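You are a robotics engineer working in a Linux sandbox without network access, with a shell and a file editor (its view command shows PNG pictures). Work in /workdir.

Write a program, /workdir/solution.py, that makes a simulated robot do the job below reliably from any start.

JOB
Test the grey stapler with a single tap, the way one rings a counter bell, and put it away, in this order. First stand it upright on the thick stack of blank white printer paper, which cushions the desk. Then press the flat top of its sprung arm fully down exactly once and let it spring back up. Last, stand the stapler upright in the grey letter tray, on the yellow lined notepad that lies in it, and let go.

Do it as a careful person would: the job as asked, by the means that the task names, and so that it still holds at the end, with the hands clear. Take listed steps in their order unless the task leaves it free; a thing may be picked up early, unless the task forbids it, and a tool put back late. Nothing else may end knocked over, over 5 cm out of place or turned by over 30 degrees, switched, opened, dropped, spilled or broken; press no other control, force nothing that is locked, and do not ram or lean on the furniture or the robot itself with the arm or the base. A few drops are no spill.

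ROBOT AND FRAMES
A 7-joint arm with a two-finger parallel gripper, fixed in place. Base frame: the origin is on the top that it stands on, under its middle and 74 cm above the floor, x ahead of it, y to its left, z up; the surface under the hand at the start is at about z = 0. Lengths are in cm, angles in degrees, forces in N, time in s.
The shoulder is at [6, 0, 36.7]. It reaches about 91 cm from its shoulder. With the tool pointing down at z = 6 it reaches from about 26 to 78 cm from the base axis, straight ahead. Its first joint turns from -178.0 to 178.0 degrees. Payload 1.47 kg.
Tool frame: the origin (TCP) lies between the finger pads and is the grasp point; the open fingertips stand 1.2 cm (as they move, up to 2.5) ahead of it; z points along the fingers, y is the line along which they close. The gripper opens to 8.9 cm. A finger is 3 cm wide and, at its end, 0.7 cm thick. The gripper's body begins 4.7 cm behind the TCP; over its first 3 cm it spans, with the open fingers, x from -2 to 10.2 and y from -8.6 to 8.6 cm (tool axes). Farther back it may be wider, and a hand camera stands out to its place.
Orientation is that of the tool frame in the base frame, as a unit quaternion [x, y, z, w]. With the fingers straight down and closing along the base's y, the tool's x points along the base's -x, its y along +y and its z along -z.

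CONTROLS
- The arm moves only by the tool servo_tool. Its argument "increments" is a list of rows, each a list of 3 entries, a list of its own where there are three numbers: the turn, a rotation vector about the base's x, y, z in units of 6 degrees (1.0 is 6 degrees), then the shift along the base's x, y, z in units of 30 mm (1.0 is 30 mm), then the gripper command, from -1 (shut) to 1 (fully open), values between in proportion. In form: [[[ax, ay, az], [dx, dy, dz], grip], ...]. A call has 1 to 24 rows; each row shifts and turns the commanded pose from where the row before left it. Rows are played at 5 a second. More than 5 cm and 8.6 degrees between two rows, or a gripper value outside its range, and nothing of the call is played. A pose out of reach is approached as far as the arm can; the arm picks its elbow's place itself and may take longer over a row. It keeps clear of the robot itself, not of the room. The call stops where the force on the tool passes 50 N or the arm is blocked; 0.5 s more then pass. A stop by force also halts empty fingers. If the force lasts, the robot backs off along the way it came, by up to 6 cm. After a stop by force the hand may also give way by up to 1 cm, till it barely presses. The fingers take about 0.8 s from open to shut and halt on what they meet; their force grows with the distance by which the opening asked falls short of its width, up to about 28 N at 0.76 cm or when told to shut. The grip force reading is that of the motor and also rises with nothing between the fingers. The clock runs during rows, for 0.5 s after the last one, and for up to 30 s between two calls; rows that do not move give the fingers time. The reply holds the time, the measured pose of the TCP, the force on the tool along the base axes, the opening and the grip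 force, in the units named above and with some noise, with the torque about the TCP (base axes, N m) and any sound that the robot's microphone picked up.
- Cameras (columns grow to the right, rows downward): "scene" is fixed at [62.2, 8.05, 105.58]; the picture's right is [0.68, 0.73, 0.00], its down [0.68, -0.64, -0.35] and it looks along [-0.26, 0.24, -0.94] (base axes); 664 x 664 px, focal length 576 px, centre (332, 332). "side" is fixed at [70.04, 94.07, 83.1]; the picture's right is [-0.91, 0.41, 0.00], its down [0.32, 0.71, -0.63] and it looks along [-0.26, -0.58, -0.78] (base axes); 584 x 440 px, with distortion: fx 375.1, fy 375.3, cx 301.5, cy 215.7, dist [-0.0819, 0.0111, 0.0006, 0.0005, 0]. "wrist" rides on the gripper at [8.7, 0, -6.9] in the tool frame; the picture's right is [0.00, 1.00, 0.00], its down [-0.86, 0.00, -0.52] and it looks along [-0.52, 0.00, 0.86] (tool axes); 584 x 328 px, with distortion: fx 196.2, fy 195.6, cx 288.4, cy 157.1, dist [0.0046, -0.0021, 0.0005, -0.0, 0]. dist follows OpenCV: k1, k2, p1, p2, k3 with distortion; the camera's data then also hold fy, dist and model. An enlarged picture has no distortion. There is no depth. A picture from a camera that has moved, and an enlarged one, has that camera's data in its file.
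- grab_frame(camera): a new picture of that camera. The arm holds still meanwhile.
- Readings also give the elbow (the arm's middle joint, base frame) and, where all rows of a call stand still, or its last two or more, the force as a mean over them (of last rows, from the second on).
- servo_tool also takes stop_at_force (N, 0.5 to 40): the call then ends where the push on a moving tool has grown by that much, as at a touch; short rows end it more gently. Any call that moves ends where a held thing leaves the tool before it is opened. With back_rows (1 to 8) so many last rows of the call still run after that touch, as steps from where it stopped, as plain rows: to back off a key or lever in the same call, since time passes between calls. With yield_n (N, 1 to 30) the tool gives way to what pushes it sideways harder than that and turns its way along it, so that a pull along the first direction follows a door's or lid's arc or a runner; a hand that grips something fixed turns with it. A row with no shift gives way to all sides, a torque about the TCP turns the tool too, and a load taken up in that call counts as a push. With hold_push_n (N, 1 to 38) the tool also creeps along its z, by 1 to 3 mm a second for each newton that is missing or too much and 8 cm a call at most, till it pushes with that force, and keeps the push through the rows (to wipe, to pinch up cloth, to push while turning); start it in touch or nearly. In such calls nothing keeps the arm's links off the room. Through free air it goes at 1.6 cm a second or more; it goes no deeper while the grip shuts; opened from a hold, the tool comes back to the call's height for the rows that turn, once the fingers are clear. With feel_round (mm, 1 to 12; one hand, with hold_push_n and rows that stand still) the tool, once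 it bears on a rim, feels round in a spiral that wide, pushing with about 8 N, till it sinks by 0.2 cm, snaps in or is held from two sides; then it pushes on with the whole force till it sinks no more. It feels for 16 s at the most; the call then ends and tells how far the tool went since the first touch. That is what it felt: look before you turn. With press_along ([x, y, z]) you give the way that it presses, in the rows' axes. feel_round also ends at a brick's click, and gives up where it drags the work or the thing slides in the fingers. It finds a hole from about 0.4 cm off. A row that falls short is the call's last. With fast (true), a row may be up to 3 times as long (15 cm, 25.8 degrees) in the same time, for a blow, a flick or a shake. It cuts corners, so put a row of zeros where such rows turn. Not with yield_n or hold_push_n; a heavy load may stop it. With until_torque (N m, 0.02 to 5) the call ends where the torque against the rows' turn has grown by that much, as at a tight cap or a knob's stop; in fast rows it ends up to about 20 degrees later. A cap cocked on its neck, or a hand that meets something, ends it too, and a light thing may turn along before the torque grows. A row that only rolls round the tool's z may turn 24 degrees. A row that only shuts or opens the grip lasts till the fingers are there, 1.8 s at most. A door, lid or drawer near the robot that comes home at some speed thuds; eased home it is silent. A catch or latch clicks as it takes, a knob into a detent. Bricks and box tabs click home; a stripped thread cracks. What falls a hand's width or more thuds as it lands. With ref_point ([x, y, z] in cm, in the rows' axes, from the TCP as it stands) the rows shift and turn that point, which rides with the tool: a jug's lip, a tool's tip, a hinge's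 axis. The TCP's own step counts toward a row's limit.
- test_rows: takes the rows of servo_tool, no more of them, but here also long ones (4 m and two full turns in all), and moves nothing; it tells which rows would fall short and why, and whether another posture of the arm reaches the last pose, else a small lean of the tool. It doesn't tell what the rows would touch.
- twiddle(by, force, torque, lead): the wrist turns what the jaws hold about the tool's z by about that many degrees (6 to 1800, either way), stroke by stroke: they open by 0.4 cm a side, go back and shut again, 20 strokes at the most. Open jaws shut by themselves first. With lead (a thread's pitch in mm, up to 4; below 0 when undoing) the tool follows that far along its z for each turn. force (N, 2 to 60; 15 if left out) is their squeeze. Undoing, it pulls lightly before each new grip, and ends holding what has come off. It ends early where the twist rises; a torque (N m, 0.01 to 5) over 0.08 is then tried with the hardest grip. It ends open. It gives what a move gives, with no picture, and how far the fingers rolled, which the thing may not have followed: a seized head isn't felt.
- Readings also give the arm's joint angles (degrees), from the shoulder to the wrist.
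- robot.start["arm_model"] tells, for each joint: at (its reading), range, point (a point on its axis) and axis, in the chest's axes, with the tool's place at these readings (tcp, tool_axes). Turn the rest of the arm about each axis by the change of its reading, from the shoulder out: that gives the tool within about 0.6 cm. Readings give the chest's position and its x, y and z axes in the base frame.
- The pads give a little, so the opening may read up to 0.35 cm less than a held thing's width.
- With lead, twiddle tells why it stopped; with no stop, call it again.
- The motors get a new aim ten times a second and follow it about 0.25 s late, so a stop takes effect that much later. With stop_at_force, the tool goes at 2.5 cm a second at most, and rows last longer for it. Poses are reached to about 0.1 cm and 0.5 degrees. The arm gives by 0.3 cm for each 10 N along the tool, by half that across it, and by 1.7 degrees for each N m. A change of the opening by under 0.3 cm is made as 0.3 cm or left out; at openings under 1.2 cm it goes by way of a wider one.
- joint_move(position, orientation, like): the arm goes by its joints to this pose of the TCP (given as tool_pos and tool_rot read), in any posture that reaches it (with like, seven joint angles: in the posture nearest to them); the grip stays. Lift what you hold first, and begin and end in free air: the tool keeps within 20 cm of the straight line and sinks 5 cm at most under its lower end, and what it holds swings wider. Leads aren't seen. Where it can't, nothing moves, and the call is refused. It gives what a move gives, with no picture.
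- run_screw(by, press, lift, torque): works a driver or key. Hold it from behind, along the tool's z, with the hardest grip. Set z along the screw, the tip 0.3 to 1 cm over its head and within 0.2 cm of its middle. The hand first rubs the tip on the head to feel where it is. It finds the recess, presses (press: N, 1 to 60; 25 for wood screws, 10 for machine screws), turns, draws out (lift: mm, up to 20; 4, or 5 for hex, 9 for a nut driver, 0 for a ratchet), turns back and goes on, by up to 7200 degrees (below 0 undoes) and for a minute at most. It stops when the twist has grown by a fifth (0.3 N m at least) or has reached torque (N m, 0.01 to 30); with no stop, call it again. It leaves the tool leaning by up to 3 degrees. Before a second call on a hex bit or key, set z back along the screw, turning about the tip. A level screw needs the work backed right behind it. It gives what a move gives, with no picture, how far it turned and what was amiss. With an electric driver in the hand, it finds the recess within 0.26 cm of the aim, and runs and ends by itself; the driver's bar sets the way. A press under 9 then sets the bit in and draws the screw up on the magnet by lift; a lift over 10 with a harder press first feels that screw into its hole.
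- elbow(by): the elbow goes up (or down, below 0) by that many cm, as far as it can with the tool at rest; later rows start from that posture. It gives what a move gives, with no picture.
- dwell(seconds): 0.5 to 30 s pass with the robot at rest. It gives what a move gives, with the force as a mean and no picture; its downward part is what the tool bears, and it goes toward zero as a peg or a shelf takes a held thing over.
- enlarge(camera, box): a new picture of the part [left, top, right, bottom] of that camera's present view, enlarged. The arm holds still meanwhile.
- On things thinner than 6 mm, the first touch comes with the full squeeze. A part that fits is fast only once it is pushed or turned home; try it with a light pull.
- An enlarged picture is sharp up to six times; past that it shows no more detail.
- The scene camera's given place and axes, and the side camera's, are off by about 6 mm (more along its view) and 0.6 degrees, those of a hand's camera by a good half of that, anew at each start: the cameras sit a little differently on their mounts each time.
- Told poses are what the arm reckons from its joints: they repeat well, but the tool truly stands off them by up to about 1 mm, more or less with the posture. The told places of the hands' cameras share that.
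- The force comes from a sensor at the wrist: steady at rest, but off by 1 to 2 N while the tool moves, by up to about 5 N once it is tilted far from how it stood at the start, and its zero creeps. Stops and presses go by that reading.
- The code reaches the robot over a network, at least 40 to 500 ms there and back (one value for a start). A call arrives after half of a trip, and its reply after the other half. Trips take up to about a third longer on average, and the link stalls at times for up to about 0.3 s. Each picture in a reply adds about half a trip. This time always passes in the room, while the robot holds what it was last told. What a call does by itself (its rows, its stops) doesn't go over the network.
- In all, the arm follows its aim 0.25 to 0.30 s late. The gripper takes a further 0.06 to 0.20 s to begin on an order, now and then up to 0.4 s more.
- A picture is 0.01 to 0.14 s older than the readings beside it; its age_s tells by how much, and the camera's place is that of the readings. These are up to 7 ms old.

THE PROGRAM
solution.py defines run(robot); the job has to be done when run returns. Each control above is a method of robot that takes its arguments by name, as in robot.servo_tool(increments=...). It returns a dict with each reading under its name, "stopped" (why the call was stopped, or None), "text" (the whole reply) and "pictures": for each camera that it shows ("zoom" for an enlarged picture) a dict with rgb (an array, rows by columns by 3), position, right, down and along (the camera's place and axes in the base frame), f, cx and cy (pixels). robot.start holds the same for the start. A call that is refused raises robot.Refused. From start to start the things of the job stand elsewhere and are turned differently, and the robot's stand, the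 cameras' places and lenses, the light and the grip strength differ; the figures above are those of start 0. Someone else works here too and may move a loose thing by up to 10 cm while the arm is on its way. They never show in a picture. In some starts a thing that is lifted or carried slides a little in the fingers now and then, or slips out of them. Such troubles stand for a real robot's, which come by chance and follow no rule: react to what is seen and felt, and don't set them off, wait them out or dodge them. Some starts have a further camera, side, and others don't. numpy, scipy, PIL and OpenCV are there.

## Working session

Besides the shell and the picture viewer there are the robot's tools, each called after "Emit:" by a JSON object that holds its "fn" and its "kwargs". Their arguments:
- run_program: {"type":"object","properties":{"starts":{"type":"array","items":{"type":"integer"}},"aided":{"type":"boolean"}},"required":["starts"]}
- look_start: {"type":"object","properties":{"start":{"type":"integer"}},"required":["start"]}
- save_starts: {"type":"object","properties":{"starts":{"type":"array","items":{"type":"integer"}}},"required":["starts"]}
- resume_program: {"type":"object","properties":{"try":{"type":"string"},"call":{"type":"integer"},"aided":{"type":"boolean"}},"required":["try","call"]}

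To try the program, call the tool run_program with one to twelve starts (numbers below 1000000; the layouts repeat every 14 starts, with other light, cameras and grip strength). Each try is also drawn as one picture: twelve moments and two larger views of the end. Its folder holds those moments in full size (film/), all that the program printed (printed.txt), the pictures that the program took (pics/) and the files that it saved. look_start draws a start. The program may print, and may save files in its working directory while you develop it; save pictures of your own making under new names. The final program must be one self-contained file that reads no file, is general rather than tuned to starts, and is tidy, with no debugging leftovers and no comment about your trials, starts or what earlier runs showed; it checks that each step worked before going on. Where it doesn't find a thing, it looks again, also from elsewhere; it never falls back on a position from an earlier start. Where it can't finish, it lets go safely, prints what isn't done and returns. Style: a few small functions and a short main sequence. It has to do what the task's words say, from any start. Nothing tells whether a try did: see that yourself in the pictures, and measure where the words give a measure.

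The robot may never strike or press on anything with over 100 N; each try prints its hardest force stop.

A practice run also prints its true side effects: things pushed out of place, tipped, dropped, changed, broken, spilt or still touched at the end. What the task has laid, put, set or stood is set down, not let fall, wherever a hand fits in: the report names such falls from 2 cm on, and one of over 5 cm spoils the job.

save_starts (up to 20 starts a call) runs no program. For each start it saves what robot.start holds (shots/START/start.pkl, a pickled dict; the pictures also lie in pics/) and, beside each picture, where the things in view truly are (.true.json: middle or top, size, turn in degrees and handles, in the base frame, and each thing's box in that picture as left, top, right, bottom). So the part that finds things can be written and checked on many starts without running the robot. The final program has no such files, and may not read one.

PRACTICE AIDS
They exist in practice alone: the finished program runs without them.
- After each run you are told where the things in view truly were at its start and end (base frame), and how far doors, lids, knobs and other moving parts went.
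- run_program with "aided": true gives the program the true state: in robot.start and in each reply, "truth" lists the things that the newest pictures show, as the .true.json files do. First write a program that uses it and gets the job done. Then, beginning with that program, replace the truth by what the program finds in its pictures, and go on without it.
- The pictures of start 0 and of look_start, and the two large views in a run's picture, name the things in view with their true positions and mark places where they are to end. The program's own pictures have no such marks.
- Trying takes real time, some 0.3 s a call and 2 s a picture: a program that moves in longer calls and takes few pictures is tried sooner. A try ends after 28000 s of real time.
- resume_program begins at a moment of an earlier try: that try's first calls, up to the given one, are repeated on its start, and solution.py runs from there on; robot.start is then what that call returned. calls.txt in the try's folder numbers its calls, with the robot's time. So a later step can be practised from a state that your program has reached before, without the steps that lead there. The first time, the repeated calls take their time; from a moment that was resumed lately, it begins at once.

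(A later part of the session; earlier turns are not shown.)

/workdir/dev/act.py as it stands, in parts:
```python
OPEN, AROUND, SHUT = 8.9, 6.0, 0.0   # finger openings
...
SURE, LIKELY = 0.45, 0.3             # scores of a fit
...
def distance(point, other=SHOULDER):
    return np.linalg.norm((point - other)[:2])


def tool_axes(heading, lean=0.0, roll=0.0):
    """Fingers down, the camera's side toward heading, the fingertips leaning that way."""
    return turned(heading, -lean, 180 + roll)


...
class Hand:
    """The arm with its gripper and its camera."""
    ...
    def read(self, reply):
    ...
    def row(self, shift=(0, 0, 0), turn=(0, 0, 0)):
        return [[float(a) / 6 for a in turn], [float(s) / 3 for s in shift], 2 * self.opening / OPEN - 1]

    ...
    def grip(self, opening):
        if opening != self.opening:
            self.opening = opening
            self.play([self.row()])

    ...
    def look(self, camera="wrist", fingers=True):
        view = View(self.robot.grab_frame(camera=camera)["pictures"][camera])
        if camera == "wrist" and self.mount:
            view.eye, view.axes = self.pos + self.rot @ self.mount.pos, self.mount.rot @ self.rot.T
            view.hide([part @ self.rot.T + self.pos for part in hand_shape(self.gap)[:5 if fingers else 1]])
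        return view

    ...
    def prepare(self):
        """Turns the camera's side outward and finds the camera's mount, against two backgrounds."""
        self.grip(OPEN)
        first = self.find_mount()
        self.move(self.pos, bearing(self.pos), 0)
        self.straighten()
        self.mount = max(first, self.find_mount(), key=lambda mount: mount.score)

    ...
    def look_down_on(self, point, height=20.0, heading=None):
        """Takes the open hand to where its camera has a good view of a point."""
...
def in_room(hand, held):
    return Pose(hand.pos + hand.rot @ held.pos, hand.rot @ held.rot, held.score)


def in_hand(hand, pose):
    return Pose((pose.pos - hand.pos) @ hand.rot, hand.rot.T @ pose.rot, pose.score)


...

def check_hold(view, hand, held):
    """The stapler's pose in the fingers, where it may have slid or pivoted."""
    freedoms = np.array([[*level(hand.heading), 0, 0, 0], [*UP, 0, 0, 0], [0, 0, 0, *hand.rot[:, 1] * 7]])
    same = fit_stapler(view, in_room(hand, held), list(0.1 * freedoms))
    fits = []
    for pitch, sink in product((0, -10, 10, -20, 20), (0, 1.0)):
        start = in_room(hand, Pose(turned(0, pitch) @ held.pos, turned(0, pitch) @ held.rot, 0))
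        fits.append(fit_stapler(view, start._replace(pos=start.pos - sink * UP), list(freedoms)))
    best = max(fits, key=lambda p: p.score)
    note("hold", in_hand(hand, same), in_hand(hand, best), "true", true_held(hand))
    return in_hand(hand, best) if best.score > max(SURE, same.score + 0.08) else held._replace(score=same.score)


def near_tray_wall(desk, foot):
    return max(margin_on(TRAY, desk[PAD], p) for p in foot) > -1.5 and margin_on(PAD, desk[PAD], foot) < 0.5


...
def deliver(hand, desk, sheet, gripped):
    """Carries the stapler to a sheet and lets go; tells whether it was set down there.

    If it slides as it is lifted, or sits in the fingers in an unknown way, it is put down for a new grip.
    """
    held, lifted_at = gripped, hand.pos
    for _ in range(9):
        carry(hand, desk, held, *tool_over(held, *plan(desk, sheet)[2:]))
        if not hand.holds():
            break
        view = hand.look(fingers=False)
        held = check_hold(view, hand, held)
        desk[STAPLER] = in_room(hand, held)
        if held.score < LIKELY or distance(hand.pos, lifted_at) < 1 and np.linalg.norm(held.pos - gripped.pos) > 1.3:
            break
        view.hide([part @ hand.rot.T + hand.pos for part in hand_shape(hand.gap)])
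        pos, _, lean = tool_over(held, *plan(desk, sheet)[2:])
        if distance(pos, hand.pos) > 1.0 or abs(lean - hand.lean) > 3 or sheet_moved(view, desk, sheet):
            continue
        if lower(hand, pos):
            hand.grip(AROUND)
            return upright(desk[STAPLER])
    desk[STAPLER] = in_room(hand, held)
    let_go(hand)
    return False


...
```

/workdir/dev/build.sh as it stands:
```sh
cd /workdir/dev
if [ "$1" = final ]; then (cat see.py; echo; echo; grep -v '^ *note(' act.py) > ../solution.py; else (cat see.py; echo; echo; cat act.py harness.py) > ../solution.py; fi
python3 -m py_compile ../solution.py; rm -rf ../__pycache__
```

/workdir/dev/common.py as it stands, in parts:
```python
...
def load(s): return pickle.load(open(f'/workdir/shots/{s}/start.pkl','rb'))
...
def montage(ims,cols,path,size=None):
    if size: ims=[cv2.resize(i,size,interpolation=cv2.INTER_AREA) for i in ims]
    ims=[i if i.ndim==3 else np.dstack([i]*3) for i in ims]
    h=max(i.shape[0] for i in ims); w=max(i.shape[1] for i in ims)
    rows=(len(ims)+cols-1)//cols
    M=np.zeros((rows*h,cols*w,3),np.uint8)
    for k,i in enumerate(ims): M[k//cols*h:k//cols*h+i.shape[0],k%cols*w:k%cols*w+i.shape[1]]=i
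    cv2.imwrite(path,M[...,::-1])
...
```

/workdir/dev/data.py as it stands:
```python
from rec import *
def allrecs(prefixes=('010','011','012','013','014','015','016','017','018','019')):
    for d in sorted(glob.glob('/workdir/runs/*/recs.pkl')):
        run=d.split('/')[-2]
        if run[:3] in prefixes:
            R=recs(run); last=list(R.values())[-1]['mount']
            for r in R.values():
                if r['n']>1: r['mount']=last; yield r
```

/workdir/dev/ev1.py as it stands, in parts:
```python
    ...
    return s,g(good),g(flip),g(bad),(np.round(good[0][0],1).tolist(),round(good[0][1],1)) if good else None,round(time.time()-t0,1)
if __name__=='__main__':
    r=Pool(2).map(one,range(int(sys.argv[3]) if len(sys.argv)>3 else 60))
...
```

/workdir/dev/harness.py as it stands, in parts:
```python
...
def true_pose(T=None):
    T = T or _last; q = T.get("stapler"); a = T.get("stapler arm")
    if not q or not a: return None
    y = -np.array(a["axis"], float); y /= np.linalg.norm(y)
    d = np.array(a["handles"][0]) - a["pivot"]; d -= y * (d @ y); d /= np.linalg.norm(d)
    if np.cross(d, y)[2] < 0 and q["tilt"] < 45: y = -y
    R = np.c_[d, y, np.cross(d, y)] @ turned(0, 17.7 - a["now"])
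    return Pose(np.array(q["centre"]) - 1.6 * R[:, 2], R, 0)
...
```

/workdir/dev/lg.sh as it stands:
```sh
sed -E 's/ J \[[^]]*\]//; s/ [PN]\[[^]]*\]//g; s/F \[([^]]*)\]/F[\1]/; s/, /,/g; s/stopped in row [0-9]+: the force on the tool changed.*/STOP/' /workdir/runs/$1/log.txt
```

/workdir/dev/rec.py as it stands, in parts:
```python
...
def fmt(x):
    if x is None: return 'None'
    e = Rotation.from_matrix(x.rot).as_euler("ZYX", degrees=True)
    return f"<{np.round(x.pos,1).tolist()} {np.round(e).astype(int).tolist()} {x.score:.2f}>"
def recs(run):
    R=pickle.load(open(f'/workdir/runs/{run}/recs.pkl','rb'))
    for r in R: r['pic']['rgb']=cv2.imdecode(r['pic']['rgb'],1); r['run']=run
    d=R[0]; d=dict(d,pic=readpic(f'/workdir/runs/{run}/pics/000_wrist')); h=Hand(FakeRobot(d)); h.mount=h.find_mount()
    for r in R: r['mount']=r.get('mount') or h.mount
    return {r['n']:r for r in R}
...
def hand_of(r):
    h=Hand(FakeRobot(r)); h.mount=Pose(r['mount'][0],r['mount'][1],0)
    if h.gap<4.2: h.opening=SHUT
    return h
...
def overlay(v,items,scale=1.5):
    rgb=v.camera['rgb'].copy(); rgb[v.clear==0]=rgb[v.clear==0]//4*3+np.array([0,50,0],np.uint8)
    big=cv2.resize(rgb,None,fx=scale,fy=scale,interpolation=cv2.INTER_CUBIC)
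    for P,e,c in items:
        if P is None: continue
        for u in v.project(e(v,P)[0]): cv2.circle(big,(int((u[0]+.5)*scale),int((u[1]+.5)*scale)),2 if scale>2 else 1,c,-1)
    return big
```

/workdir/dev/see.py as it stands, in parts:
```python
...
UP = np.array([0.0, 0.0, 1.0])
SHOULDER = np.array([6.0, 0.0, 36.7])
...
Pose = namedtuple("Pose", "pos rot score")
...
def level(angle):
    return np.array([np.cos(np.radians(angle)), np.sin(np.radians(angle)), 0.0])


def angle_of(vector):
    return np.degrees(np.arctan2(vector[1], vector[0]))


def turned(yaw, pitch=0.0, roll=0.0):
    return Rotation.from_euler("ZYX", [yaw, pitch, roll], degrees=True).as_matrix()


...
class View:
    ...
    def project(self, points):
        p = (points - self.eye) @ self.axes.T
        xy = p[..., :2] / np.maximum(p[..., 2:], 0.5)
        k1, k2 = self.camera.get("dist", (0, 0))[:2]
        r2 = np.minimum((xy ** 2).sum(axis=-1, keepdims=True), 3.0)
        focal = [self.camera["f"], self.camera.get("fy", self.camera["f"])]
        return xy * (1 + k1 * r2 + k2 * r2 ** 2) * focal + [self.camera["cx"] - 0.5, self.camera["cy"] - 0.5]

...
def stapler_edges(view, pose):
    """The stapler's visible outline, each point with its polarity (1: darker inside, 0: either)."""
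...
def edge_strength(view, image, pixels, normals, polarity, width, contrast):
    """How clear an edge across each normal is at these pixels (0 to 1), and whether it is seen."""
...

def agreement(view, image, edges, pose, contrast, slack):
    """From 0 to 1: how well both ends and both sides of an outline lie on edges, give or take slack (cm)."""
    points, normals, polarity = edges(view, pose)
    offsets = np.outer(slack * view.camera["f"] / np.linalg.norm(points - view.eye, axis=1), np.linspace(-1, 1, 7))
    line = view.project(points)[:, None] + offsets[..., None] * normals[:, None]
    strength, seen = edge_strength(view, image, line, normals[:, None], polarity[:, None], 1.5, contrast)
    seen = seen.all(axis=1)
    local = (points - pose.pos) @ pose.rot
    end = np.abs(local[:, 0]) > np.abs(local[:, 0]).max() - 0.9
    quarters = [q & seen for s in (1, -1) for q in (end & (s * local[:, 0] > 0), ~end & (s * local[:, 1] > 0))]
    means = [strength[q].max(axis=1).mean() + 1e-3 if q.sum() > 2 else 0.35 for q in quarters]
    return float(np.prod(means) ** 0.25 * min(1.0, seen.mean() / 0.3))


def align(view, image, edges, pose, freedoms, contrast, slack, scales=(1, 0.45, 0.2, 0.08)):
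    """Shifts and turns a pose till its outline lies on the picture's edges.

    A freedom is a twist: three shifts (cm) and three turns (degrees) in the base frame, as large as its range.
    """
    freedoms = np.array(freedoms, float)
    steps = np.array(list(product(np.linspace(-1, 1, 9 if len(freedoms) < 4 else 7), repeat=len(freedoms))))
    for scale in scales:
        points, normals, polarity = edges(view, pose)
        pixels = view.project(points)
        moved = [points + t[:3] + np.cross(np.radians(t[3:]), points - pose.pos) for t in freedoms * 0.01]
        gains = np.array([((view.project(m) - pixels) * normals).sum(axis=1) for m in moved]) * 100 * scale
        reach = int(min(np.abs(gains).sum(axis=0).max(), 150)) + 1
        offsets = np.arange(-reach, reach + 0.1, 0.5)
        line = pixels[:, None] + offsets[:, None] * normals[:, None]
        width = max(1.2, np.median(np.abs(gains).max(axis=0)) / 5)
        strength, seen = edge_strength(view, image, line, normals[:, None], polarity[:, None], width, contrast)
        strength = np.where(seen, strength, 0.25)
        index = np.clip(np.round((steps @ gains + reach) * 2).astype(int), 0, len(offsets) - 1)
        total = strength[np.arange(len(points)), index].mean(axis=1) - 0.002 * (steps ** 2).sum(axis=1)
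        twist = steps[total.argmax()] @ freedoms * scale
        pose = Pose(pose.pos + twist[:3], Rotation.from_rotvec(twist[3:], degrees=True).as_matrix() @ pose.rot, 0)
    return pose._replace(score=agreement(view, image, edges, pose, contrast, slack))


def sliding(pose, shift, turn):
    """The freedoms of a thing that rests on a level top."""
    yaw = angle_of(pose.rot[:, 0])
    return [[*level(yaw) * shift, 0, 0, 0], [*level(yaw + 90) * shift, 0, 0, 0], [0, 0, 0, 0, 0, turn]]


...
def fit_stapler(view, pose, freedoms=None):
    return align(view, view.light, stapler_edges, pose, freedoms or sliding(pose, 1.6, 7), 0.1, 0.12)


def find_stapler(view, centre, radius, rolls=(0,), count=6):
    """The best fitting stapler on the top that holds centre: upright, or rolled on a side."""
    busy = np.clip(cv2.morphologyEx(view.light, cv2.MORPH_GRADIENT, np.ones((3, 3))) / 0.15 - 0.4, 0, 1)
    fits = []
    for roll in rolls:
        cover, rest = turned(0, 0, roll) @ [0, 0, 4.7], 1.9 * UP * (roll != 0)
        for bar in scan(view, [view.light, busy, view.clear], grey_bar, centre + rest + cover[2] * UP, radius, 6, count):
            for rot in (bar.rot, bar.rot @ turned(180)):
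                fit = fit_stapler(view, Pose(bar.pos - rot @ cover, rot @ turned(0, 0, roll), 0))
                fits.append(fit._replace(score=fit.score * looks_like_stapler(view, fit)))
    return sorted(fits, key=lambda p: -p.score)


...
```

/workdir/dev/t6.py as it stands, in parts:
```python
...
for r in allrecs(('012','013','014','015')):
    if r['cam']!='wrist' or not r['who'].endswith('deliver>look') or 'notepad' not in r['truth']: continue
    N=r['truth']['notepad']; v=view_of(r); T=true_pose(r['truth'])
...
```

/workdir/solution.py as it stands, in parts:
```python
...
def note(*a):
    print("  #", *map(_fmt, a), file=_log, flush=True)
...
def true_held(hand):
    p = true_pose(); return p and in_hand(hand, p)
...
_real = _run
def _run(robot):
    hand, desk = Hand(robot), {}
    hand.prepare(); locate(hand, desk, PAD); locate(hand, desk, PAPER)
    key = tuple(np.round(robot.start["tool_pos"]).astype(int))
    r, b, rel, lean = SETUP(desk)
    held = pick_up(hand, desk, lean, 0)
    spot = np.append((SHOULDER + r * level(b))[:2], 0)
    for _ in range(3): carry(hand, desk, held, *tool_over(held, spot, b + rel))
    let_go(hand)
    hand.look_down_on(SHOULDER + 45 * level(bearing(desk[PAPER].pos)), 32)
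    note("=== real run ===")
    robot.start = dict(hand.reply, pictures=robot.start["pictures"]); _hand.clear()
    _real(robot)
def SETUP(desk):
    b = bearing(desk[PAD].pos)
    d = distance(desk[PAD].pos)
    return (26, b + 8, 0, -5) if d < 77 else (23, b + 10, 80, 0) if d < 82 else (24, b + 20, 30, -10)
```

Emit:
{"fn": "run_program", "kwargs": {"starts": [52,51,50], "aided": true}}

```text
start 52: the program ran to its end; ended at 233 s after 141 calls; force stops 0; side effects: none; picture: runs/017_start52/film.png
truly, at the start (base frame, cm): stapler middle [22.1, 27.3, 1.6], turned -76.0 degrees; printer paper stack middle [48.6, 28.3, 0.6], turned -140.0 degrees; stapler arm middle [22.1, 27.2, 4.1], turned to -0.0 degrees (shut 0.0, open 9.0); letter tray top [63.6, 49.5, 0.4], turned -135.0 degrees
truly, at the end (base frame, cm): stapler middle [61.9, 51.3, 2.8], turned -132.0 degrees; printer paper stack middle [48.6, 28.3, 0.6], turned -140.0 degrees; stapler arm middle [61.8, 51.2, 5.3], turned to -0.0 degrees (shut 0.0, open 9.0); letter tray top [63.6, 49.5, 0.4], turned -135.0 degrees; letter tray middle [63.6, 49.5, 3.3], turned -135.0 degrees; notepad middle [62.9, 50.2, 0.8], turned -132.0 degrees; calculator middle [89.4, 51.3, 1.0], turned -127.0 degrees; control key middle [53.9, 11.3, 0.6], slid to -0.0 (shut 0.0, open 0.1); sticky notes middle [91.9, 37.5, 0.5], turned -140.0 degrees; function key middle [52.5, 9.6, 0.6], slid to -0.0 (shut 0.0, open 0.1); left shift key middle [54.7, 9.3, 0.7], slid to -0.0 (shut 0.0, open 0.1); caps lock key middle [56.5, 8.5, 0.8], slid to -0.0 (shut 0.0, open 0.1); tab key middle [58.1, 7.4, 0.9], slid to -0.0 (shut 0.0, open 0.1); letter z key middle [52.8, 6.9, 0.7], slid to -0.0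 (shut 0.0, open 0.1); grave key middle [59.9, 6.6, 1.0], slid to -0.0 (shut 0.0, open 0.1); letter a key middle [54.8, 6.5, 0.8], slid to -0.0 (shut 0.0, open 0.1)
truly, parts that move: stapler arm turns from 0 (shut) to 9 (open) degrees: -0 at the start, -0 to 0.1 on the way, -0 at the end; control key slides from 0 (shut) to 1 (open) mm: -0 at the start, -0 to -0 on the way, -0 at the end; function key slides from 0 (shut) to 1 (open) mm: -0 at the start, -0 to -0 on the way, -0 at the end; left shift key slides from 0 (shut) to 1 (open) mm: -0 at the start, -0 to -0 on the way, -0 at the end; caps lock key slides from 0 (shut) to 1 (open) mm: -0 at the start, -0 to -0 on the way, -0 at the end; tab key slides from 0 (shut) to 1 (open) mm: -0 at the start, -0 to -0 on the way, -0 at the end; letter z key slides from 0 (shut) to 1 (open) mm: -0 at the start, -0 to -0 on the way, -0 at the end; grave key slides from 0 (shut) to 1 (open) mm: -0 at the start, -0 to -0 on the way, -0 at the end

start 51: the program ran to its end; ended at 140 s after 90 calls; force stops 0; side effects: stapler was let fall 2 cm into its place; picture: runs/017_start51/film.png
truly, at the start (base frame, cm): stapler middle [37.3, 45.4, 1.6], turned -11.0 degrees; printer paper stack middle [50.9, 34.0, 0.6], turned -45.0 degrees; stapler arm middle [37.5, 45.4, 4.1], turned to -0.0 degrees (shut 0.0, open 9.0); letter tray top [67.2, 53.0, 0.4], turned -135.0 degrees
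truly, at the end (base frame, cm): stapler middle [20.5, 17.6, 1.6], turned 132.0 degrees; printer paper stack middle [50.9, 34.0, 0.6], turned -45.0 degrees; stapler arm middle [20.4, 17.7, 4.1], turned to -0.0 degrees (shut 0.0, open 9.0); letter tray top [67.2, 53.0, 0.4], turned -135.0 degrees; booklet middle [47.8, 6.3, 0.7], its own corners [[38.5, -2.3, 0.3], [39.3, -2.5, 0.5], [44.0, 17.9, 0.1], [43.3, 18.1, 0.0]], 52% lying open; note sheet middle [47.4, 4.7, 0.9], its own corners [[38.6, -1.7, 0.3], [51.5, -5.4, 1.2], [56.3, 11.1, 1.2], [43.3, 14.8, 0.1]], 100% lying open; right arrow key middle [41.3, -4.5, 0.6], slid to -0.0 (shut 0.0, open 0.1); up arrow key middle [44.1, -4.1, 0.7], slid to -0.0 (shut 0.0, open 0.1); right shift key middle [42.8, -5.8, 0.7], slid to -0.0 (shut 0.0, open 0.1); quote key middle [46.2, -4.6, 0.8], slid to -0.0 (shut 0.0, open 0.1); enter key middle [44.5, -6.6, 0.8], slid to -0.0 (shut 0.0, open 0.1); mouse back button middle [38.5, -13.2, 2.7], slid to -0.0 (shut 0.0, open 0.1); left bracket key middle [48.0, -5.4, 0.9], slid to -0.0 (shut 0.0, open 0.1); right bracket key middle [46.7, -6.9, 0.9], slid to -0.0 (shut 0.0, open 0.1); function key middle [56.1, 13.2, 0.6], slid to -0.0 (shut 0.0, open 0.1); hash key middle [45.5, -8.4, 0.9], slid to -0.0 (shut 0.0, open 0.1)
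truly, parts that move: stapler arm turns from 0 (shut) to 9 (open) degrees: -0 at the start, -0 to -0 on the way, -0 at the end; control key slides from 0 (shut) to 1 (open) mm: -0 at the start, -0 to -0 on the way, -0 at the end; function key slides from 0 (shut) to 1 (open) mm: -0 at the start, -0 to -0 on the way, -0 at the end; left shift key slides from 0 (shut) to 1 (open) mm: -0 at the start, -0 to -0 on the way, -0 at the end; caps lock key slides from 0 (shut) to 1 (open) mm: -0 at the start, -0 to -0 on the way, -0 at the end; tab key slides from 0 (shut) to 1 (open) mm: -0 at the start, -0 to -0 on the way, -0 at the end; letter z key slides from 0 (shut) to 1 (open) mm: -0 at the start, -0 to -0 on the way, -0 at the end; letter a key slides from 0 (shut) to 1 (open) mm: -0 at the start, -0 to -0 on the way, -0 at the end
Stopped: the stapler could not be gripped. Not done: standing the stapler on the paper stack, tapping it, standing it on the notepad.

start 50: the program ran to its end; ended at 116 s after 79 calls; force stops 0; side effects: stapler was let fall 4 cm into its place; picture: runs/017_start50/film.png
truly, at the start (base frame, cm): stapler middle [44.6, 50.4, 1.6], turned -93.0 degrees; printer paper stack middle [54.4, 37.5, 0.6], turned -45.0 degrees; stapler arm middle [44.6, 50.3, 4.1], turned to -0.0 degrees (shut 0.0, open 9.0); letter tray top [70.7, 56.6, 0.4], turned -135.0 degrees
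truly, at the end (base frame, cm): stapler middle [17.1, 21.6, 1.6], turned -88.0 degrees; printer paper stack middle [54.4, 37.5, 0.6], turned -45.0 degrees; stapler arm middle [17.1, 21.4, 4.1], turned to -0.0 degrees (shut 0.0, open 9.0); letter tray top [70.7, 56.6, 0.4], turned -135.0 degrees; right arrow key middle [44.8, -1.0, 0.6], slid to -0.0 (shut 0.0, open 0.1); note sheet middle [51.0, 8.3, 0.9], its own corners [[42.2, 1.8, 0.3], [55.1, -1.8, 1.2], [59.8, 14.7, 1.2], [46.9, 18.4, 0.1]], 100% lying open; booklet middle [51.3, 9.8, 0.7], its own corners [[42.0, 1.2, 0.3], [42.8, 1.0, 0.5], [47.5, 21.5, 0.1], [46.8, 21.7, 0.0]], 52% lying open; right shift key middle [46.3, -2.2, 0.7], slid to -0.0 (shut 0.0, open 0.1); up arrow key middle [47.7, -0.6, 0.7], slid to -0.0 (shut 0.0, open 0.1); mouse back button middle [42.1, -9.7, 2.7], slid to -0.0 (shut 0.0, open 0.1); enter key middle [48.1, -3.1, 0.8], slid to -0.0 (shut 0.0, open 0.1); quote key middle [49.7, -1.1, 0.8], slid to -0.0 (shut 0.0, open 0.1); mouse forward button middle [43.3, -10.5, 2.7], slid to -0.0 (shut 0.0, open 0.1); hash key middle [49.1, -4.8, 0.9], slid to -0.0 (shut 0.0, open 0.1); right bracket key middle [50.3, -3.4, 0.9], slid to -0.0 (shut 0.0, open 0.1); computer mouse middle [41.1, -11.9, 1.8], turned -122.0 degrees
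truly, parts that move: stapler arm turns from 0 (shut) to 9 (open) degrees: -0 at the start, -0 to -0 on the way, -0 at the end; control key slides from 0 (shut) to 1 (open) mm: -0 at the start, -0 to -0 on the way, -0 at the end; function key slides from 0 (shut) to 1 (open) mm: -0 at the start, -0 to -0 on the way, -0 at the end; left shift key slides from 0 (shut) to 1 (open) mm: -0 at the start, -0 to -0 on the way, -0 at the end; caps lock key slides from 0 (shut) to 1 (open) mm: -0 at the start, -0 to -0 on the way, -0 at the end; tab key slides from 0 (shut) to 1 (open) mm: -0 at the start, -0 to -0 on the way, -0 at the end; letter z key slides from 0 (shut) to 1 (open) mm: -0 at the start, -0 to -0 on the way, -0 at the end; grave key slides from 0 (shut) to 1 (open) mm: -0 at the start, -0 to -0 on the way, -0 at the end
Stopped: the stapler could not be gripped. Not done: standing the stapler on the paper stack, tapping it, standing it on the notepad.
```

```bash
cd /workdir/dev; python3 sm.py 017; for r in 50 51 52; do sh lg.sh 017_start$r | sed -n '/real run/,$p' | grep -m3 -E 'pick_up>move|settle' | cut -c1-140; done
```

```text
== 017_start50 115 standing the stapler on the paper stack, tapping it, standing it on the notepad.
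  |j3|max 27 j6 20 j7 53
  still 0.53 0.55 | sheet | tap []
   30 let_go>lower>move 48.9 [17.2,21.3,8.5] h93 l-10 r-0 g 3.52 S[17.2,21.4,5.9] y-88 t0 arm -0.0  
   31 let_go>lower>move 50.4 [17.2,21.3,8.5] h93 l-10 r-0 g 3.52 S[17.2,21.4,5.9] y-88 t0 arm -0.0  
   32 let_go>lower>move 55.9 [17.2,21.3,8.5] h93 l-10 r-0 g 3.52 S[17.2,21.4,5.9] y-88 t0 arm -0.0  
   33 let_go>lower>move 56.9 [17.2,21.3,8.5] h93 l-10 r-0 g 3.52 S[17.2,21.4,5.9] y-88 t0 arm -0.0  
   34 let_go>grip 58.2 [17.6,21.3,8.4] h92 l-10 r-0 g 5.68 S[17.1,21.6,1.6] y-88 t0 arm -0.0  
   35 let_go>rise>move 59.6 [17.2,21.3,18.0] h93 l-10 r-0 g 5.95 S[17.1,21.6,1.6] y-88 t0 arm -0.0  
   79 let_go>rise>move 116.0 [18.3,21.6,18.0] h92 l-4 r-0 g 5.95 S[17.1,21.6,1.6] y-88 t0 arm -0.0  
== 017_start51 138 standing the stapler on the paper stack, tapping it, standing it on the notepad.
  |j3|max 22 j6 17 j7 83
  still 0.74 0.64 0.61 0.60 0.60 0.59 0.60 0.59 | sheet | tap []
   30 let_go>lower>move 43.9 [19.3,19.0,7.0] h132 l-19 r0 g 3.51 S[19.7,18.4,4.5] y132 t19 arm -0.0  
   31 let_go>lower>move 47.5 [19.3,19.0,7.0] h132 l-19 r0 g 3.51 S[19.7,18.4,4.5] y132 t19 arm -0.0  
   32 let_go>lower>move 51.7 [19.3,19.0,7.0] h132 l-19 r0 g 3.51 S[19.7,18.4,4.5] y132 t19 arm -0.0  
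   33 let_go>grip 52.9 [19.3,19.0,7.0] h132 l-19 r0 g 5.97 S[20.5,17.6,1.6] y132 t0 arm -0.0  
   34 let_go>rise>move 54.3 [19.3,19.0,17.9] h132 l-19 r-0 g 5.97 S[20.5,17.6,1.6] y132 t0 arm -0.0  
   90 let_go>rise>move 139.8 [20.5,17.6,18.0] h133 l-20 r0 g 5.97 S[20.5,17.6,1.6] y132 t0 arm -0.0  
== 017_start52 225 
  |j3|max 22 j6 4 j7 90
  still 0.62 0.46 0.65 0.57 0.66 0.56 0.48 0.61 0.72 0.64 | sheet 0.62 0.61 0.62 0.62 0.53 0.58 | tap ['2.33 thud']
   27 carry>move 42.0 [22.2,27.1,9.0] h104 l-5 r-0 g 0.0 S[22.0,28.1,1.6] y-75 t0 arm -0.0 stopped in row 3: the held thing left the tool; the commanded 
   30 let_go>grip 47.4 [22.6,19.9,9.1] h50 l-5 r-0 g 5.97 S[22.0,28.1,1.6] y-75 t0 arm -0.0  
   31 let_go>rise>move 48.9 [22.6,19.9,18.0] h50 l-5 r-0 g 5.97 S[22.0,28.1,1.6] y-75 t0 arm -0.0  
  hold 61 (0.0, 4.3, 1, '0.44') (-1.0, 3.0, -12, '0.59') (0.1, 4.2, 1, '0.00')
   62 deliver>let_go>lower>move 96.0 [22.0,28.0,4.2] h104 l-0 r-0 g 3.53 S[21.9,28.2,1.7] y-76 t0 arm -0.0  
   63 deliver>let_go>lower>move 97.4 [22.0,28.1,4.2] h104 l-0 r-0 g 3.53 S[21.9,28.2,1.6] y-76 t0 arm -0.0 stopped 
   64 deliver>let_go>grip 98.9 [22.0,28.0,4.2] h104 l-0 r-0 g 5.97 S[22.0,28.2,1.6] y-76 t0 arm -0.0  
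   65 deliver>let_go>rise>move 100.9 [22.0,28.0,18.0] h104 l-0 r-0 g 5.97 S[22.0,28.2,1.6] y-76 t0 arm -0.0  
  hold 81 (0.0, 4.3, 1, '0.39') (-0.9, 3.0, -12, '0.59') (0.1, 4.2, 0, '0.00')
  hold 83 (-1.0, 3.1, -12, '0.57') (0.0, 4.2, 0, '0.64') (0.2, 4.1, 0, '0.00')
   84 deliver>lower>move 133.5 [48.4,28.6,6.8] h105 l12 r-0 g 3.53 S[48.2,29.2,4.3] y-75 t12 arm -0.0 stopped 
   85 deliver>lower>move 134.8 [48.4,28.6,6.8] h105 l12 r0 g 3.53 S[48.2,29.2,4.2] y-75 t11 arm -0.0 stopped 
  hold 87 (-1.0, 3.1, -12, '0.56') (0.0, 4.2, 1, '0.63') (0.2, 4.2, 0, '0.00')
   88 deliver>lower>move 138.9 [48.4,28.6,6.7] h105 l12 r-0 g 3.53 S[48.2,29.2,4.2] y-75 t11 arm -0.0 stopped 
   89 deliver>lower>move 140.2 [48.4,28.6,6.7] h105 l12 r0 g 3.53 S[48.2,29.2,4.2] y-75 t11 arm -0.0 stopped 
  hold 91 (-1.0, 3.0, -12, '0.57') (-0.0, 4.2, 0, '0.64') (0.1, 4.2, 0, '0.00')
   92 deliver>lower>move 144.7 [48.4,28.6,6.7] h105 l12 r0 g 3.53 S[48.2,29.2,4.2] y-75 t11 arm -0.0 stopped 
   93 deliver>lower>move 146.1 [48.4,28.6,6.7] h105 l12 r-0 g 3.53 S[48.2,29.2,4.2] y-75 t11 arm -0.0 stopped 
  hold 95 (-1.0, 3.1, -12, '0.57') (-0.0, 4.2, 0, '0.63') (0.1, 4.1, 0, '0.00')
   96 deliver>lower>move 150.2 [48.4,28.6,6.7] h105 l12 r-0 g 3.53 S[48.2,29.2,4.2] y-75 t11 arm -0.0 stopped 
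   97 deliver>lower>move 151.5 [48.4,28.6,6.7] h105 l12 r-0 g 3.53 S[48.2,29.2,4.2] y-75 t11 arm -0.0 stopped 
  hold 99 (-0.9, 3.0, -11, '0.56') (0.1, 4.4, 2, '0.66') (0.3, 4.4, 2, '0.00')
58 pick_up>move 86.2 [18.3,21.8,10.5] h92 l-5 r0 F[0.0,0.1,0.5] g 5.95 S[17.1,21.6,1.6] y-88 t0 arm -0.0  
62 pick_up>move 91.9 [18.3,21.6,10.4] h92 l-5 r-0 F[0.1,0.3,0.5] g 5.95 S[17.1,21.6,1.6] y-88 t0 arm -0.0  
66 pick_up>move 97.7 [18.3,21.6,10.6] h91 l-4 r0 F[-0.1,0.0,0.6] g 5.95 S[17.1,21.6,1.6] y-88 t0 arm -0.0  
57 pick_up>move 79.5 [20.4,17.6,9.6] h132 l-20 r-0 F[-0.3,0.1,-0.2] g 5.97 S[20.5,17.6,1.6] y132 t0 arm -0.0  
59 pick_up>move 84.2 [20.6,17.6,6.0] h132 l-20 r-0 F[-0.2,0.2,0.3] g 5.97 S[20.5,17.6,1.6] y132 t0 arm -0.0  
63 pick_up>move 90.2 [20.5,17.6,9.7] h132 l-20 r0 F[-0.3,0.3,0.3] g 5.97 S[20.5,17.6,1.6] y132 t0 arm -0.0  
54 pick_up>move 79.5 [22.0,27.9,9.7] h104 l0 r0 F[0.2,0.0,-0.2] g 5.97 S[22.0,28.1,1.6] y-75 t0 arm -0.0  
56 pick_up>move 84.8 [22.0,28.0,4.2] h104 l-0 r-0 F[0.2,0.2,0.0] g 5.97 S[22.0,28.1,1.6] y-75 t0 arm -0.0  
  # settle <[22.0,28.0,0.0] [105,0,0] 0.60> <[-0.0,-0.0,4.2] [0,0,-180] 0.60> true <[0.1,-0.0,4.2] [0,0,-180] 0.00>
```

```bash
cd /workdir/dev; cat > t7.py <<'E'
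from rec import *
R=recs('017_start52'); ims=[]
for n in (61,83):
    r=R[n]; h=hand_of(r); v=h.look(fingers=False); T=true_pose(r['truth'])
    bad=in_room(h,Pose(np.array([-1,0,3.0]),turned(0,-12,180),0)); bad=fit_stapler(v,bad,list(0.2*np.array([[*level(h.heading),0,0,0],[0,0,1,0,0,0],[0,0,0,*h.rot[:,1]*7]])))
    good=fit_stapler(v,T,list(0.3*np.array([[*level(h.heading),0,0,0],[0,0,1,0,0,0],[0,0,0,*h.rot[:,1]*7]])))
    print(fmt(in_hand(h,good)),fmt(in_hand(h,bad)))
    ims.append(overlay(v,[(good,stapler_edges,(0,255,0)),(bad,stapler_edges,(255,0,0))],2.6)[:,380:1140])
montage(ims,2,'/workdir/pics/a.png')
E
python3 t7.py
```

```text
<[0.0, 0.0, 4.3] [0, 2, -180] 0.45> <[-1.0, -0.0, 3.0] [0, -12, 180] 0.59>
<[0.0, 0.0, 4.2] [0, 1, -180] 0.63> <[-1.0, 0.0, 3.1] [0, -12, 180] 0.57>
```

View /workdir/pics/a.png

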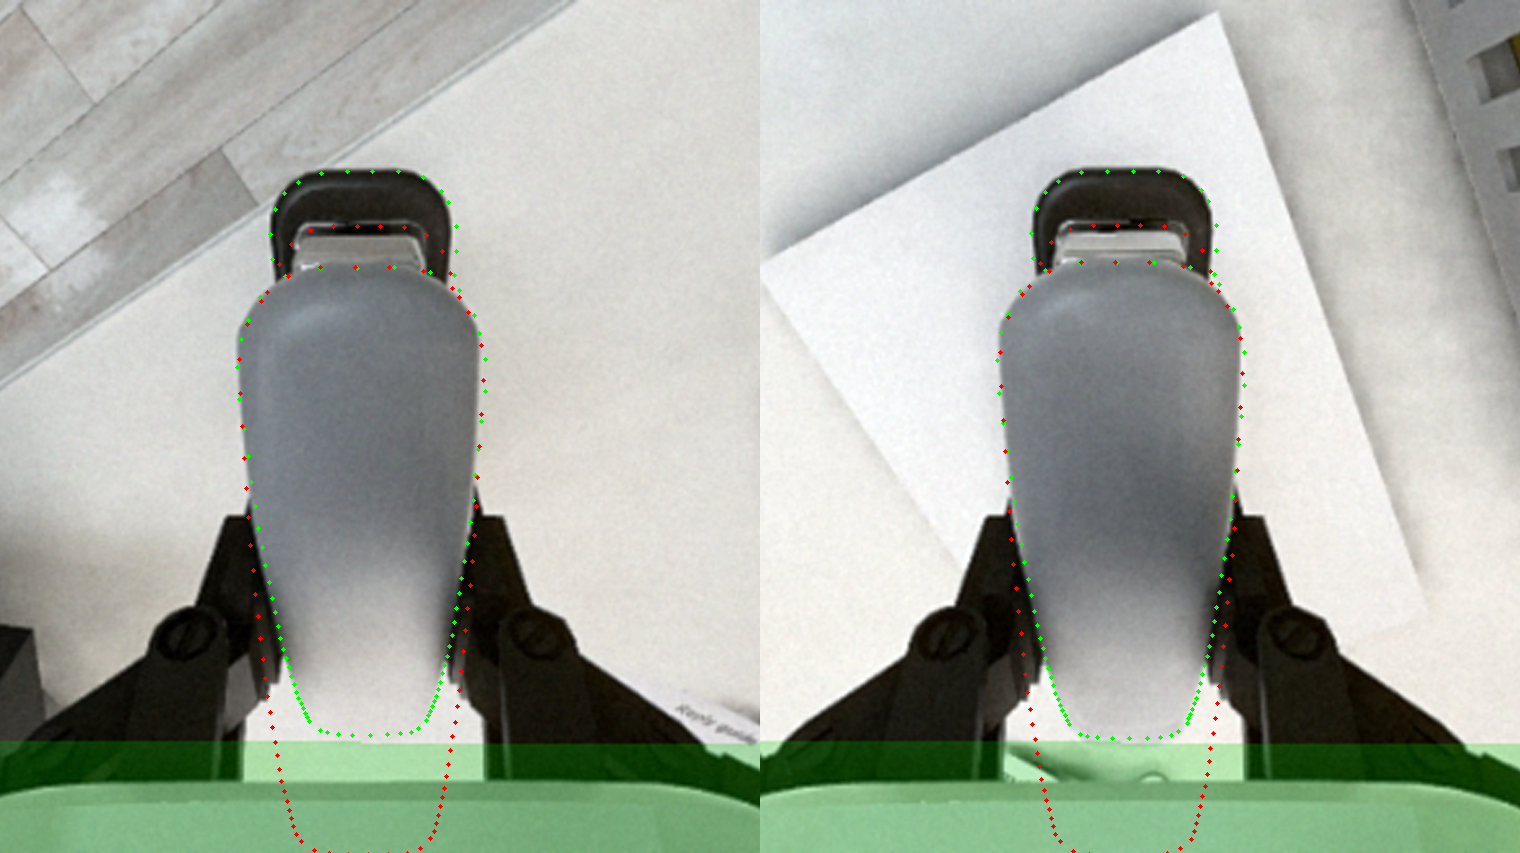

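```bash
cd /workdir/dev; cat > t8.py <<'E'
from data import *
from multiprocessing import Pool
cv2.setNumThreads(1)
def meanscore(view,pose,slack):
    points, normals, polarity = stapler_edges(view, pose)
    offsets = np.outer(slack * view.camera["f"] / np.linalg.norm(points - view.eye, axis=1), np.linspace(-1, 1, 7))
    line = view.project(points)[:, None] + offsets[..., None] * normals[:, None]
    strength, seen = edge_strength(view, view.light, line, normals[:, None], polarity[:, None], 1.5, 0.1)
    seen=seen.all(axis=1); s=strength.max(axis=1)
    return np.where(seen,s,0.25).mean()
def one(run):
    out=[]; held=None
    for n,r in recs(run).items():
        if r['cam']!='wrist': continue
        T=true_pose(r['truth'])
        if r['who'].endswith('pick_up>look'):
            h=hand_of(r); v=h.look(fingers=False); T0=Pose(np.append(T.pos[:2],1.2*(T.pos[2]>.6)),turned(angle_of(T.rot[:,0])),0)
            held=g=in_hand(h,fit_stapler(v,T0,sliding(T0,1.0,5))); Tp=in_hand(h,T)
        elif r['who'].endswith('deliver>look') and held is not None:
            h=hand_of(r); v=h.look(fingers=False)
            fr = np.array([[*level(h.heading), 0, 0, 0], [*UP, 0, 0, 0], [0, 0, 0, *h.rot[:, 1] * 7]])
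            fits=[fit_stapler(v, in_room(h, held), list(0.1 * fr))]
            for pitch, sink in product((0, -10, 10, -20, 20), (0, 1.0, 2.2)):
                st = in_room(h, Pose(turned(0, pitch) @ held.pos, turned(0, pitch) @ held.rot, 0))
                fits.append(fit_stapler(v, st._replace(pos=st.pos - sink * UP), list(fr)))
            Th=in_hand(h,T)
            def desc(p):
                q=in_hand(h,p); dp=np.degrees(np.arctan2(q.rot[0,2],-q.rot[2,2])-np.arctan2(Th.rot[0,2],-Th.rot[2,2]))
                return p.score,meanscore(v,p,.12),meanscore(v,p,.06),(-q.pos@q.rot)[2]-(-g.pos@g.rot)[2],dp,(p.pos-T.pos)[2],distance(p.pos,T.pos)
            D=np.array([desc(p) for p in fits]); out.append((run,n,D))
            k=np.argmin(np.abs(D[:,4])/7+np.abs(D[:,5])+D[:,6])
            if np.linalg.norm(Th.pos-Tp.pos)>.4: held=in_hand(h,fits[k]); Tp=Th
    return out
if __name__=='__main__':
    runs=[d.split('/')[-2] for d in sorted(glob.glob('/workdir/runs/*/recs.pkl')) if d.split('/')[-2][:3]>='010']
    pickle.dump(sum(Pool(2).map(one,runs),[]),open('t8.pkl','wb'))
E
time python3 t8.py; cat > t9.py <<'E'
import pickle,numpy as np
A=pickle.load(open('t8.pkl','rb')); print(len(A))
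A=[a for a in A if not (a[0]=='016_start50' and 76<a[1]<110)]
for col in (0,1,2):
  for prior in (0,1):
    for th in (0.02,0.04,0.08):
        E=[]
        for run,n,D in A:
            s=D[:,col].copy()
            if prior: s[D[:,3]<-0.5]=0
            s[0]=D[0,col]+th; k=s.argmax(); E.append((abs(D[k,4]),abs(D[k,5]),run[4:],n,round(D[k,col],2)))
        bad=[(e[2],e[3],round(e[0]),round(e[1],1)) for e in E if e[0]>6 or e[1]>.9]
        print(col,prior,th,len(bad),np.percentile([e[0] for e in E],[50,95]).round(1),'min score',min(e[4] for e in E),bad[:5] if prior else '')
A=pickle.load(open('t8.pkl','rb'))
print([(n,D[:,:3].max(0).round(2).tolist()) for run,n,D in A if run=='016_start50' and 76<n<84])
E
python3 t9.py
```

```text
202
0 0 0.02 3 [0.5 2.6] min score 0.52 
0 0 0.04 3 [0.5 2. ] min score 0.52 
0 0 0.08 3 [0.5 2. ] min score 0.5 
0 1 0.02 3 [0.5 2.6] min score 0.52 [('start27', 58, 9, np.float64(0.1)), ('start50', 58, 14, np.float64(1.5)), ('start52', 61, 9, np.float64(0.5))]
0 1 0.04 3 [0.5 2. ] min score 0.52 [('start27', 58, 9, np.float64(0.1)), ('start50', 58, 14, np.float64(1.5)), ('start52', 61, 9, np.float64(0.5))]
0 1 0.08 3 [0.5 2. ] min score 0.5 [('start27', 58, 9, np.float64(0.1)), ('start50', 58, 14, np.float64(1.5)), ('start52', 61, 9, np.float64(0.5))]
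1 0 0.02 8 [0.5 4.2] min score 0.55 
1 0 0.04 4 [0.5 2.1] min score 0.55 
1 0 0.08 2 [0.4 1.8] min score 0.55 
1 1 0.02 8 [0.5 4.2] min score 0.55 [('start4', 54, 8, np.float64(0.2)), ('start14', 79, 7, np.float64(0.1)), ('start26', 57, 15, np.float64(1.1)), ('start27', 58, 9, np.float64(0.1)), ('start27', 64, 6, np.float64(0.4))]
1 1 0.04 4 [0.5 2.1] min score 0.55 [('start4', 54, 8, np.float64(0.2)), ('start27', 58, 9, np.float64(0.1)), ('start37', 57, 8, np.float64(0.1)), ('start50', 58, 14, np.float64(1.5))]
1 1 0.08 2 [0.4 1.8] min score 0.55 [('start27', 58, 9, np.float64(0.1)), ('start50', 58, 14, np.float64(1.5))]
2 0 0.02 3 [0.5 2.5] min score 0.52 
2 0 0.04 1 [0.5 1.7] min score 0.52 
2 0 0.08 0 [0.4 1.6] min score 0.52 
2 1 0.02 3 [0.5 2.5] min score 0.52 [('start26', 63, 6, np.float64(0.2)), ('start27', 66, 9, np.float64(0.2)), ('start37', 57, 8, np.float64(0.1))]
2 1 0.04 1 [0.5 1.7] min score 0.52 [('start37', 57, 8, np.float64(0.1))]
2 1 0.08 0 [0.4 1.6] min score 0.52 []
[(77, [0.43, 0.41, 0.37]), (80, [0.39, 0.45, 0.41]), (83, [0.4, 0.44, 0.42])]
real	0m17.814s
user	0m33.967s
sys	0m0.585s
```

```bash
cd /workdir/dev; python3 - <<'E'
s=open('see.py').read()
def rep(a,b):
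    global s
    assert s.count(a)==1,(s.count(a),a)
    s=s.replace(a,b)
def block(start,end,new):
    global s
    i=s.index(start); j=s.index(end,i); s=s[:i]+new+s[j:]
block('def agreement(','def align(','''def support(view, image, edges, pose, contrast, slack):
    """An outline's points, how well each lies on an edge, give or take slack (cm), and whether it is seen."""
    points, normals, polarity = edges(view, pose)
    offsets = np.outer(slack * view.camera["f"] / np.linalg.norm(points - view.eye, axis=1), np.linspace(-1, 1, 7))
    line = view.project(points)[:, None] + offsets[..., None] * normals[:, None]
    strength, seen = edge_strength(view, image, line, normals[:, None], polarity[:, None], 1.5, contrast)
    return points, strength.max(axis=1), seen.all(axis=1)


def agreement(pose, points, strength, seen):
    """From 0 to 1: high only where both ends and both sides of an outline have support."""
    local = (points - pose.pos) @ pose.rot
    end = np.abs(local[:, 0]) > np.abs(local[:, 0]).max() - 0.9
    quarters = [q & seen for s in (1, -1) for q in (end & (s * local[:, 0] > 0), ~end & (s * local[:, 1] > 0))]
    means = [strength[q].mean() + 1e-3 if q.sum() > 2 else 0.35 for q in quarters]
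    return float(np.prod(means) ** 0.25 * min(1.0, seen.mean() / 0.3))


''')
rep("score=agreement(view, image, edges, pose, contrast, slack))","score=agreement(pose, *support(view, image, edges, pose, contrast, slack)))")
rep('''def find_stapler(''','''def fit_held_stapler(view, pose, freedoms):
    """Scored by its whole outline, since the hand or a glare may hide one end."""
    pose = fit_stapler(view, pose, freedoms)
    _, strength, seen = support(view, view.light, stapler_edges, pose, 0.1, 0.06)
    return pose._replace(score=np.where(seen, strength, 0.25).mean())


def find_stapler(''')
open('see.py','w').write(s)
s=open('act.py').read()
block('def check_hold(','def near_tray_wall','''def check_hold(view, hand, held):
    """The stapler's pose in the fingers, where it may have slid or pivoted."""
    freedoms = np.array([[*level(hand.heading), 0, 0, 0], [*UP, 0, 0, 0], [0, 0, 0, *hand.rot[:, 1] * 7]])
    same = fit_held_stapler(view, in_room(hand, held), list(0.1 * freedoms))
    fits = []
    for pitch, sink in product((0, -10, 10, -20, 20), (0, 1.0, 2.2)):
        start = in_room(hand, Pose(turned(0, pitch) @ held.pos, turned(0, pitch) @ held.rot, 0))
        fits.append(fit_held_stapler(view, start._replace(pos=start.pos - sink * UP), list(freedoms)))
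    best = max(fits, key=lambda p: p.score)
    note("hold", in_hand(hand, same), in_hand(hand, best), "true", true_held(hand))
    return in_hand(hand, best if best.score > same.score + 0.06 else same)


''')
rep("if held.score < LIKELY or","if held.score < SURE or")
open('act.py','w').write(s)
open('probe.py','w').write('''
def _run(robot):
    hand = Hand(robot); hand.prepare()
    hand.look_down_on(SHOULDER + 35 * level(55), 20); hand.grip(AROUND)
    first = True
    for (x, y, yaw) in ((16.4, 20.2, 90), (17.1, 21.6, 92), (20.5, 17.6, 132), (20, 18, 55)):
        for flip in (0, 180):
            out = []
            for lean in (-30, -15, 0, 15, 30):
                pos = np.array([x, y, 4.2]); h = yaw - flip
                turn = np.array([0, 0, h - hand.heading])
                t2 = Rotation.from_matrix(tool_axes(h, lean) @ tool_axes(h, hand.lean).T).as_rotvec(degrees=True)
                r = robot.test_rows(increments=[hand.row((0, 0, 0), turn), hand.row(pos + 6 * UP - hand.pos, t2), hand.row(-6 * UP)])
                print((x, y, h, lean), r["text"][:260].replace("\\n", " "), file=_log)
''')
E
sh build.sh; cat probe.py >> ../solution.py
```

```text
(no output)
```

Emit:
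{"fn": "run_program", "kwargs": {"starts": [38], "aided": true}}

```text
start 38: the program ran to its end; ended at 11 s after 47 calls; force stops 0; side effects: none; picture: runs/018_start38/film.png
truly, at the start (base frame, cm): stapler middle [22.1, 27.3, 1.6], turned -76.0 degrees; printer paper stack middle [48.6, 28.3, 0.6], turned -140.0 degrees; stapler arm middle [22.1, 27.2, 4.1], turned to -0.0 degrees (shut 0.0, open 9.0); letter tray top [63.6, 49.5, 0.4], turned -135.0 degrees
truly, at the end (base frame, cm): stapler middle [22.1, 27.3, 1.6], turned -76.0 degrees; printer paper stack middle [48.6, 28.3, 0.6], turned -140.0 degrees; stapler arm middle [22.1, 27.2, 4.1], turned to -0.0 degrees (shut 0.0, open 9.0); letter tray top [63.6, 49.5, 0.4], turned -135.0 degrees; booklet middle [44.2, 2.8, 0.7], its own corners [[35.0, -5.8, 0.3], [35.7, -6.1, 0.5], [40.5, 14.4, 0.1], [39.8, 14.6, 0.0]], 52% lying open; function key middle [52.5, 9.6, 0.6], slid to -0.0 (shut 0.0, open 0.1); control key middle [53.9, 11.3, 0.6], slid to -0.0 (shut 0.0, open 0.1); note sheet middle [43.9, 1.2, 0.9], its own corners [[35.1, -5.2, 0.3], [48.0, -8.9, 1.2], [52.7, 7.6, 1.2], [39.8, 11.3, 0.1]], 100% lying open; letter z key middle [52.8, 6.9, 0.7], slid to -0.0 (shut 0.0, open 0.1); left shift key middle [54.7, 9.3, 0.7], slid to -0.0 (shut 0.0, open 0.1); letter x key middle [51.5, 5.5, 0.7], slid to -0.0 (shut 0.0, open 0.1); letter a key middle [54.8, 6.5, 0.8], slid to -0.0 (shut 0.0, open 0.1); letter s key middle [53.6, 5.0, 0.8], slid to -0.0 (shut 0.0, open 0.1); caps lock key middle [56.5, 8.5, 0.8], slid to -0.0 (shut 0.0, open 0.1); letter d key middle [52.4, 3.5, 0.8], slid to -0.0 (shut 0.0, open 0.1); letter f key middle [51.2, 2.1, 0.8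], slid to -0.0 (shut 0.0, open 0.1)
truly, parts that move: stapler arm turns from 0 (shut) to 9 (open) degrees: -0 at the start, -0 to -0 on the way, -0 at the end; function key slides from 0 (shut) to 1 (open) mm: -0 at the start, -0 to -0 on the way, -0 at the end; control key slides from 0 (shut) to 1 (open) mm: -0 at the start, -0 to -0 on the way, -0 at the end; letter z key slides from 0 (shut) to 1 (open) mm: -0 at the start, -0 to -0 on the way, -0 at the end; left shift key slides from 0 (shut) to 1 (open) mm: -0 at the start, -0 to -0 on the way, -0 at the end; letter x key slides from 0 (shut) to 1 (open) mm: -0 at the start, -0 to -0 on the way, -0 at the end; letter a key slides from 0 (shut) to 1 (open) mm: -0 at the start, -0 to -0 on the way, -0 at the end; letter s key slides from 0 (shut) to 1 (open) mm: -0 at the start, -0 to -0 on the way, -0 at the end
```

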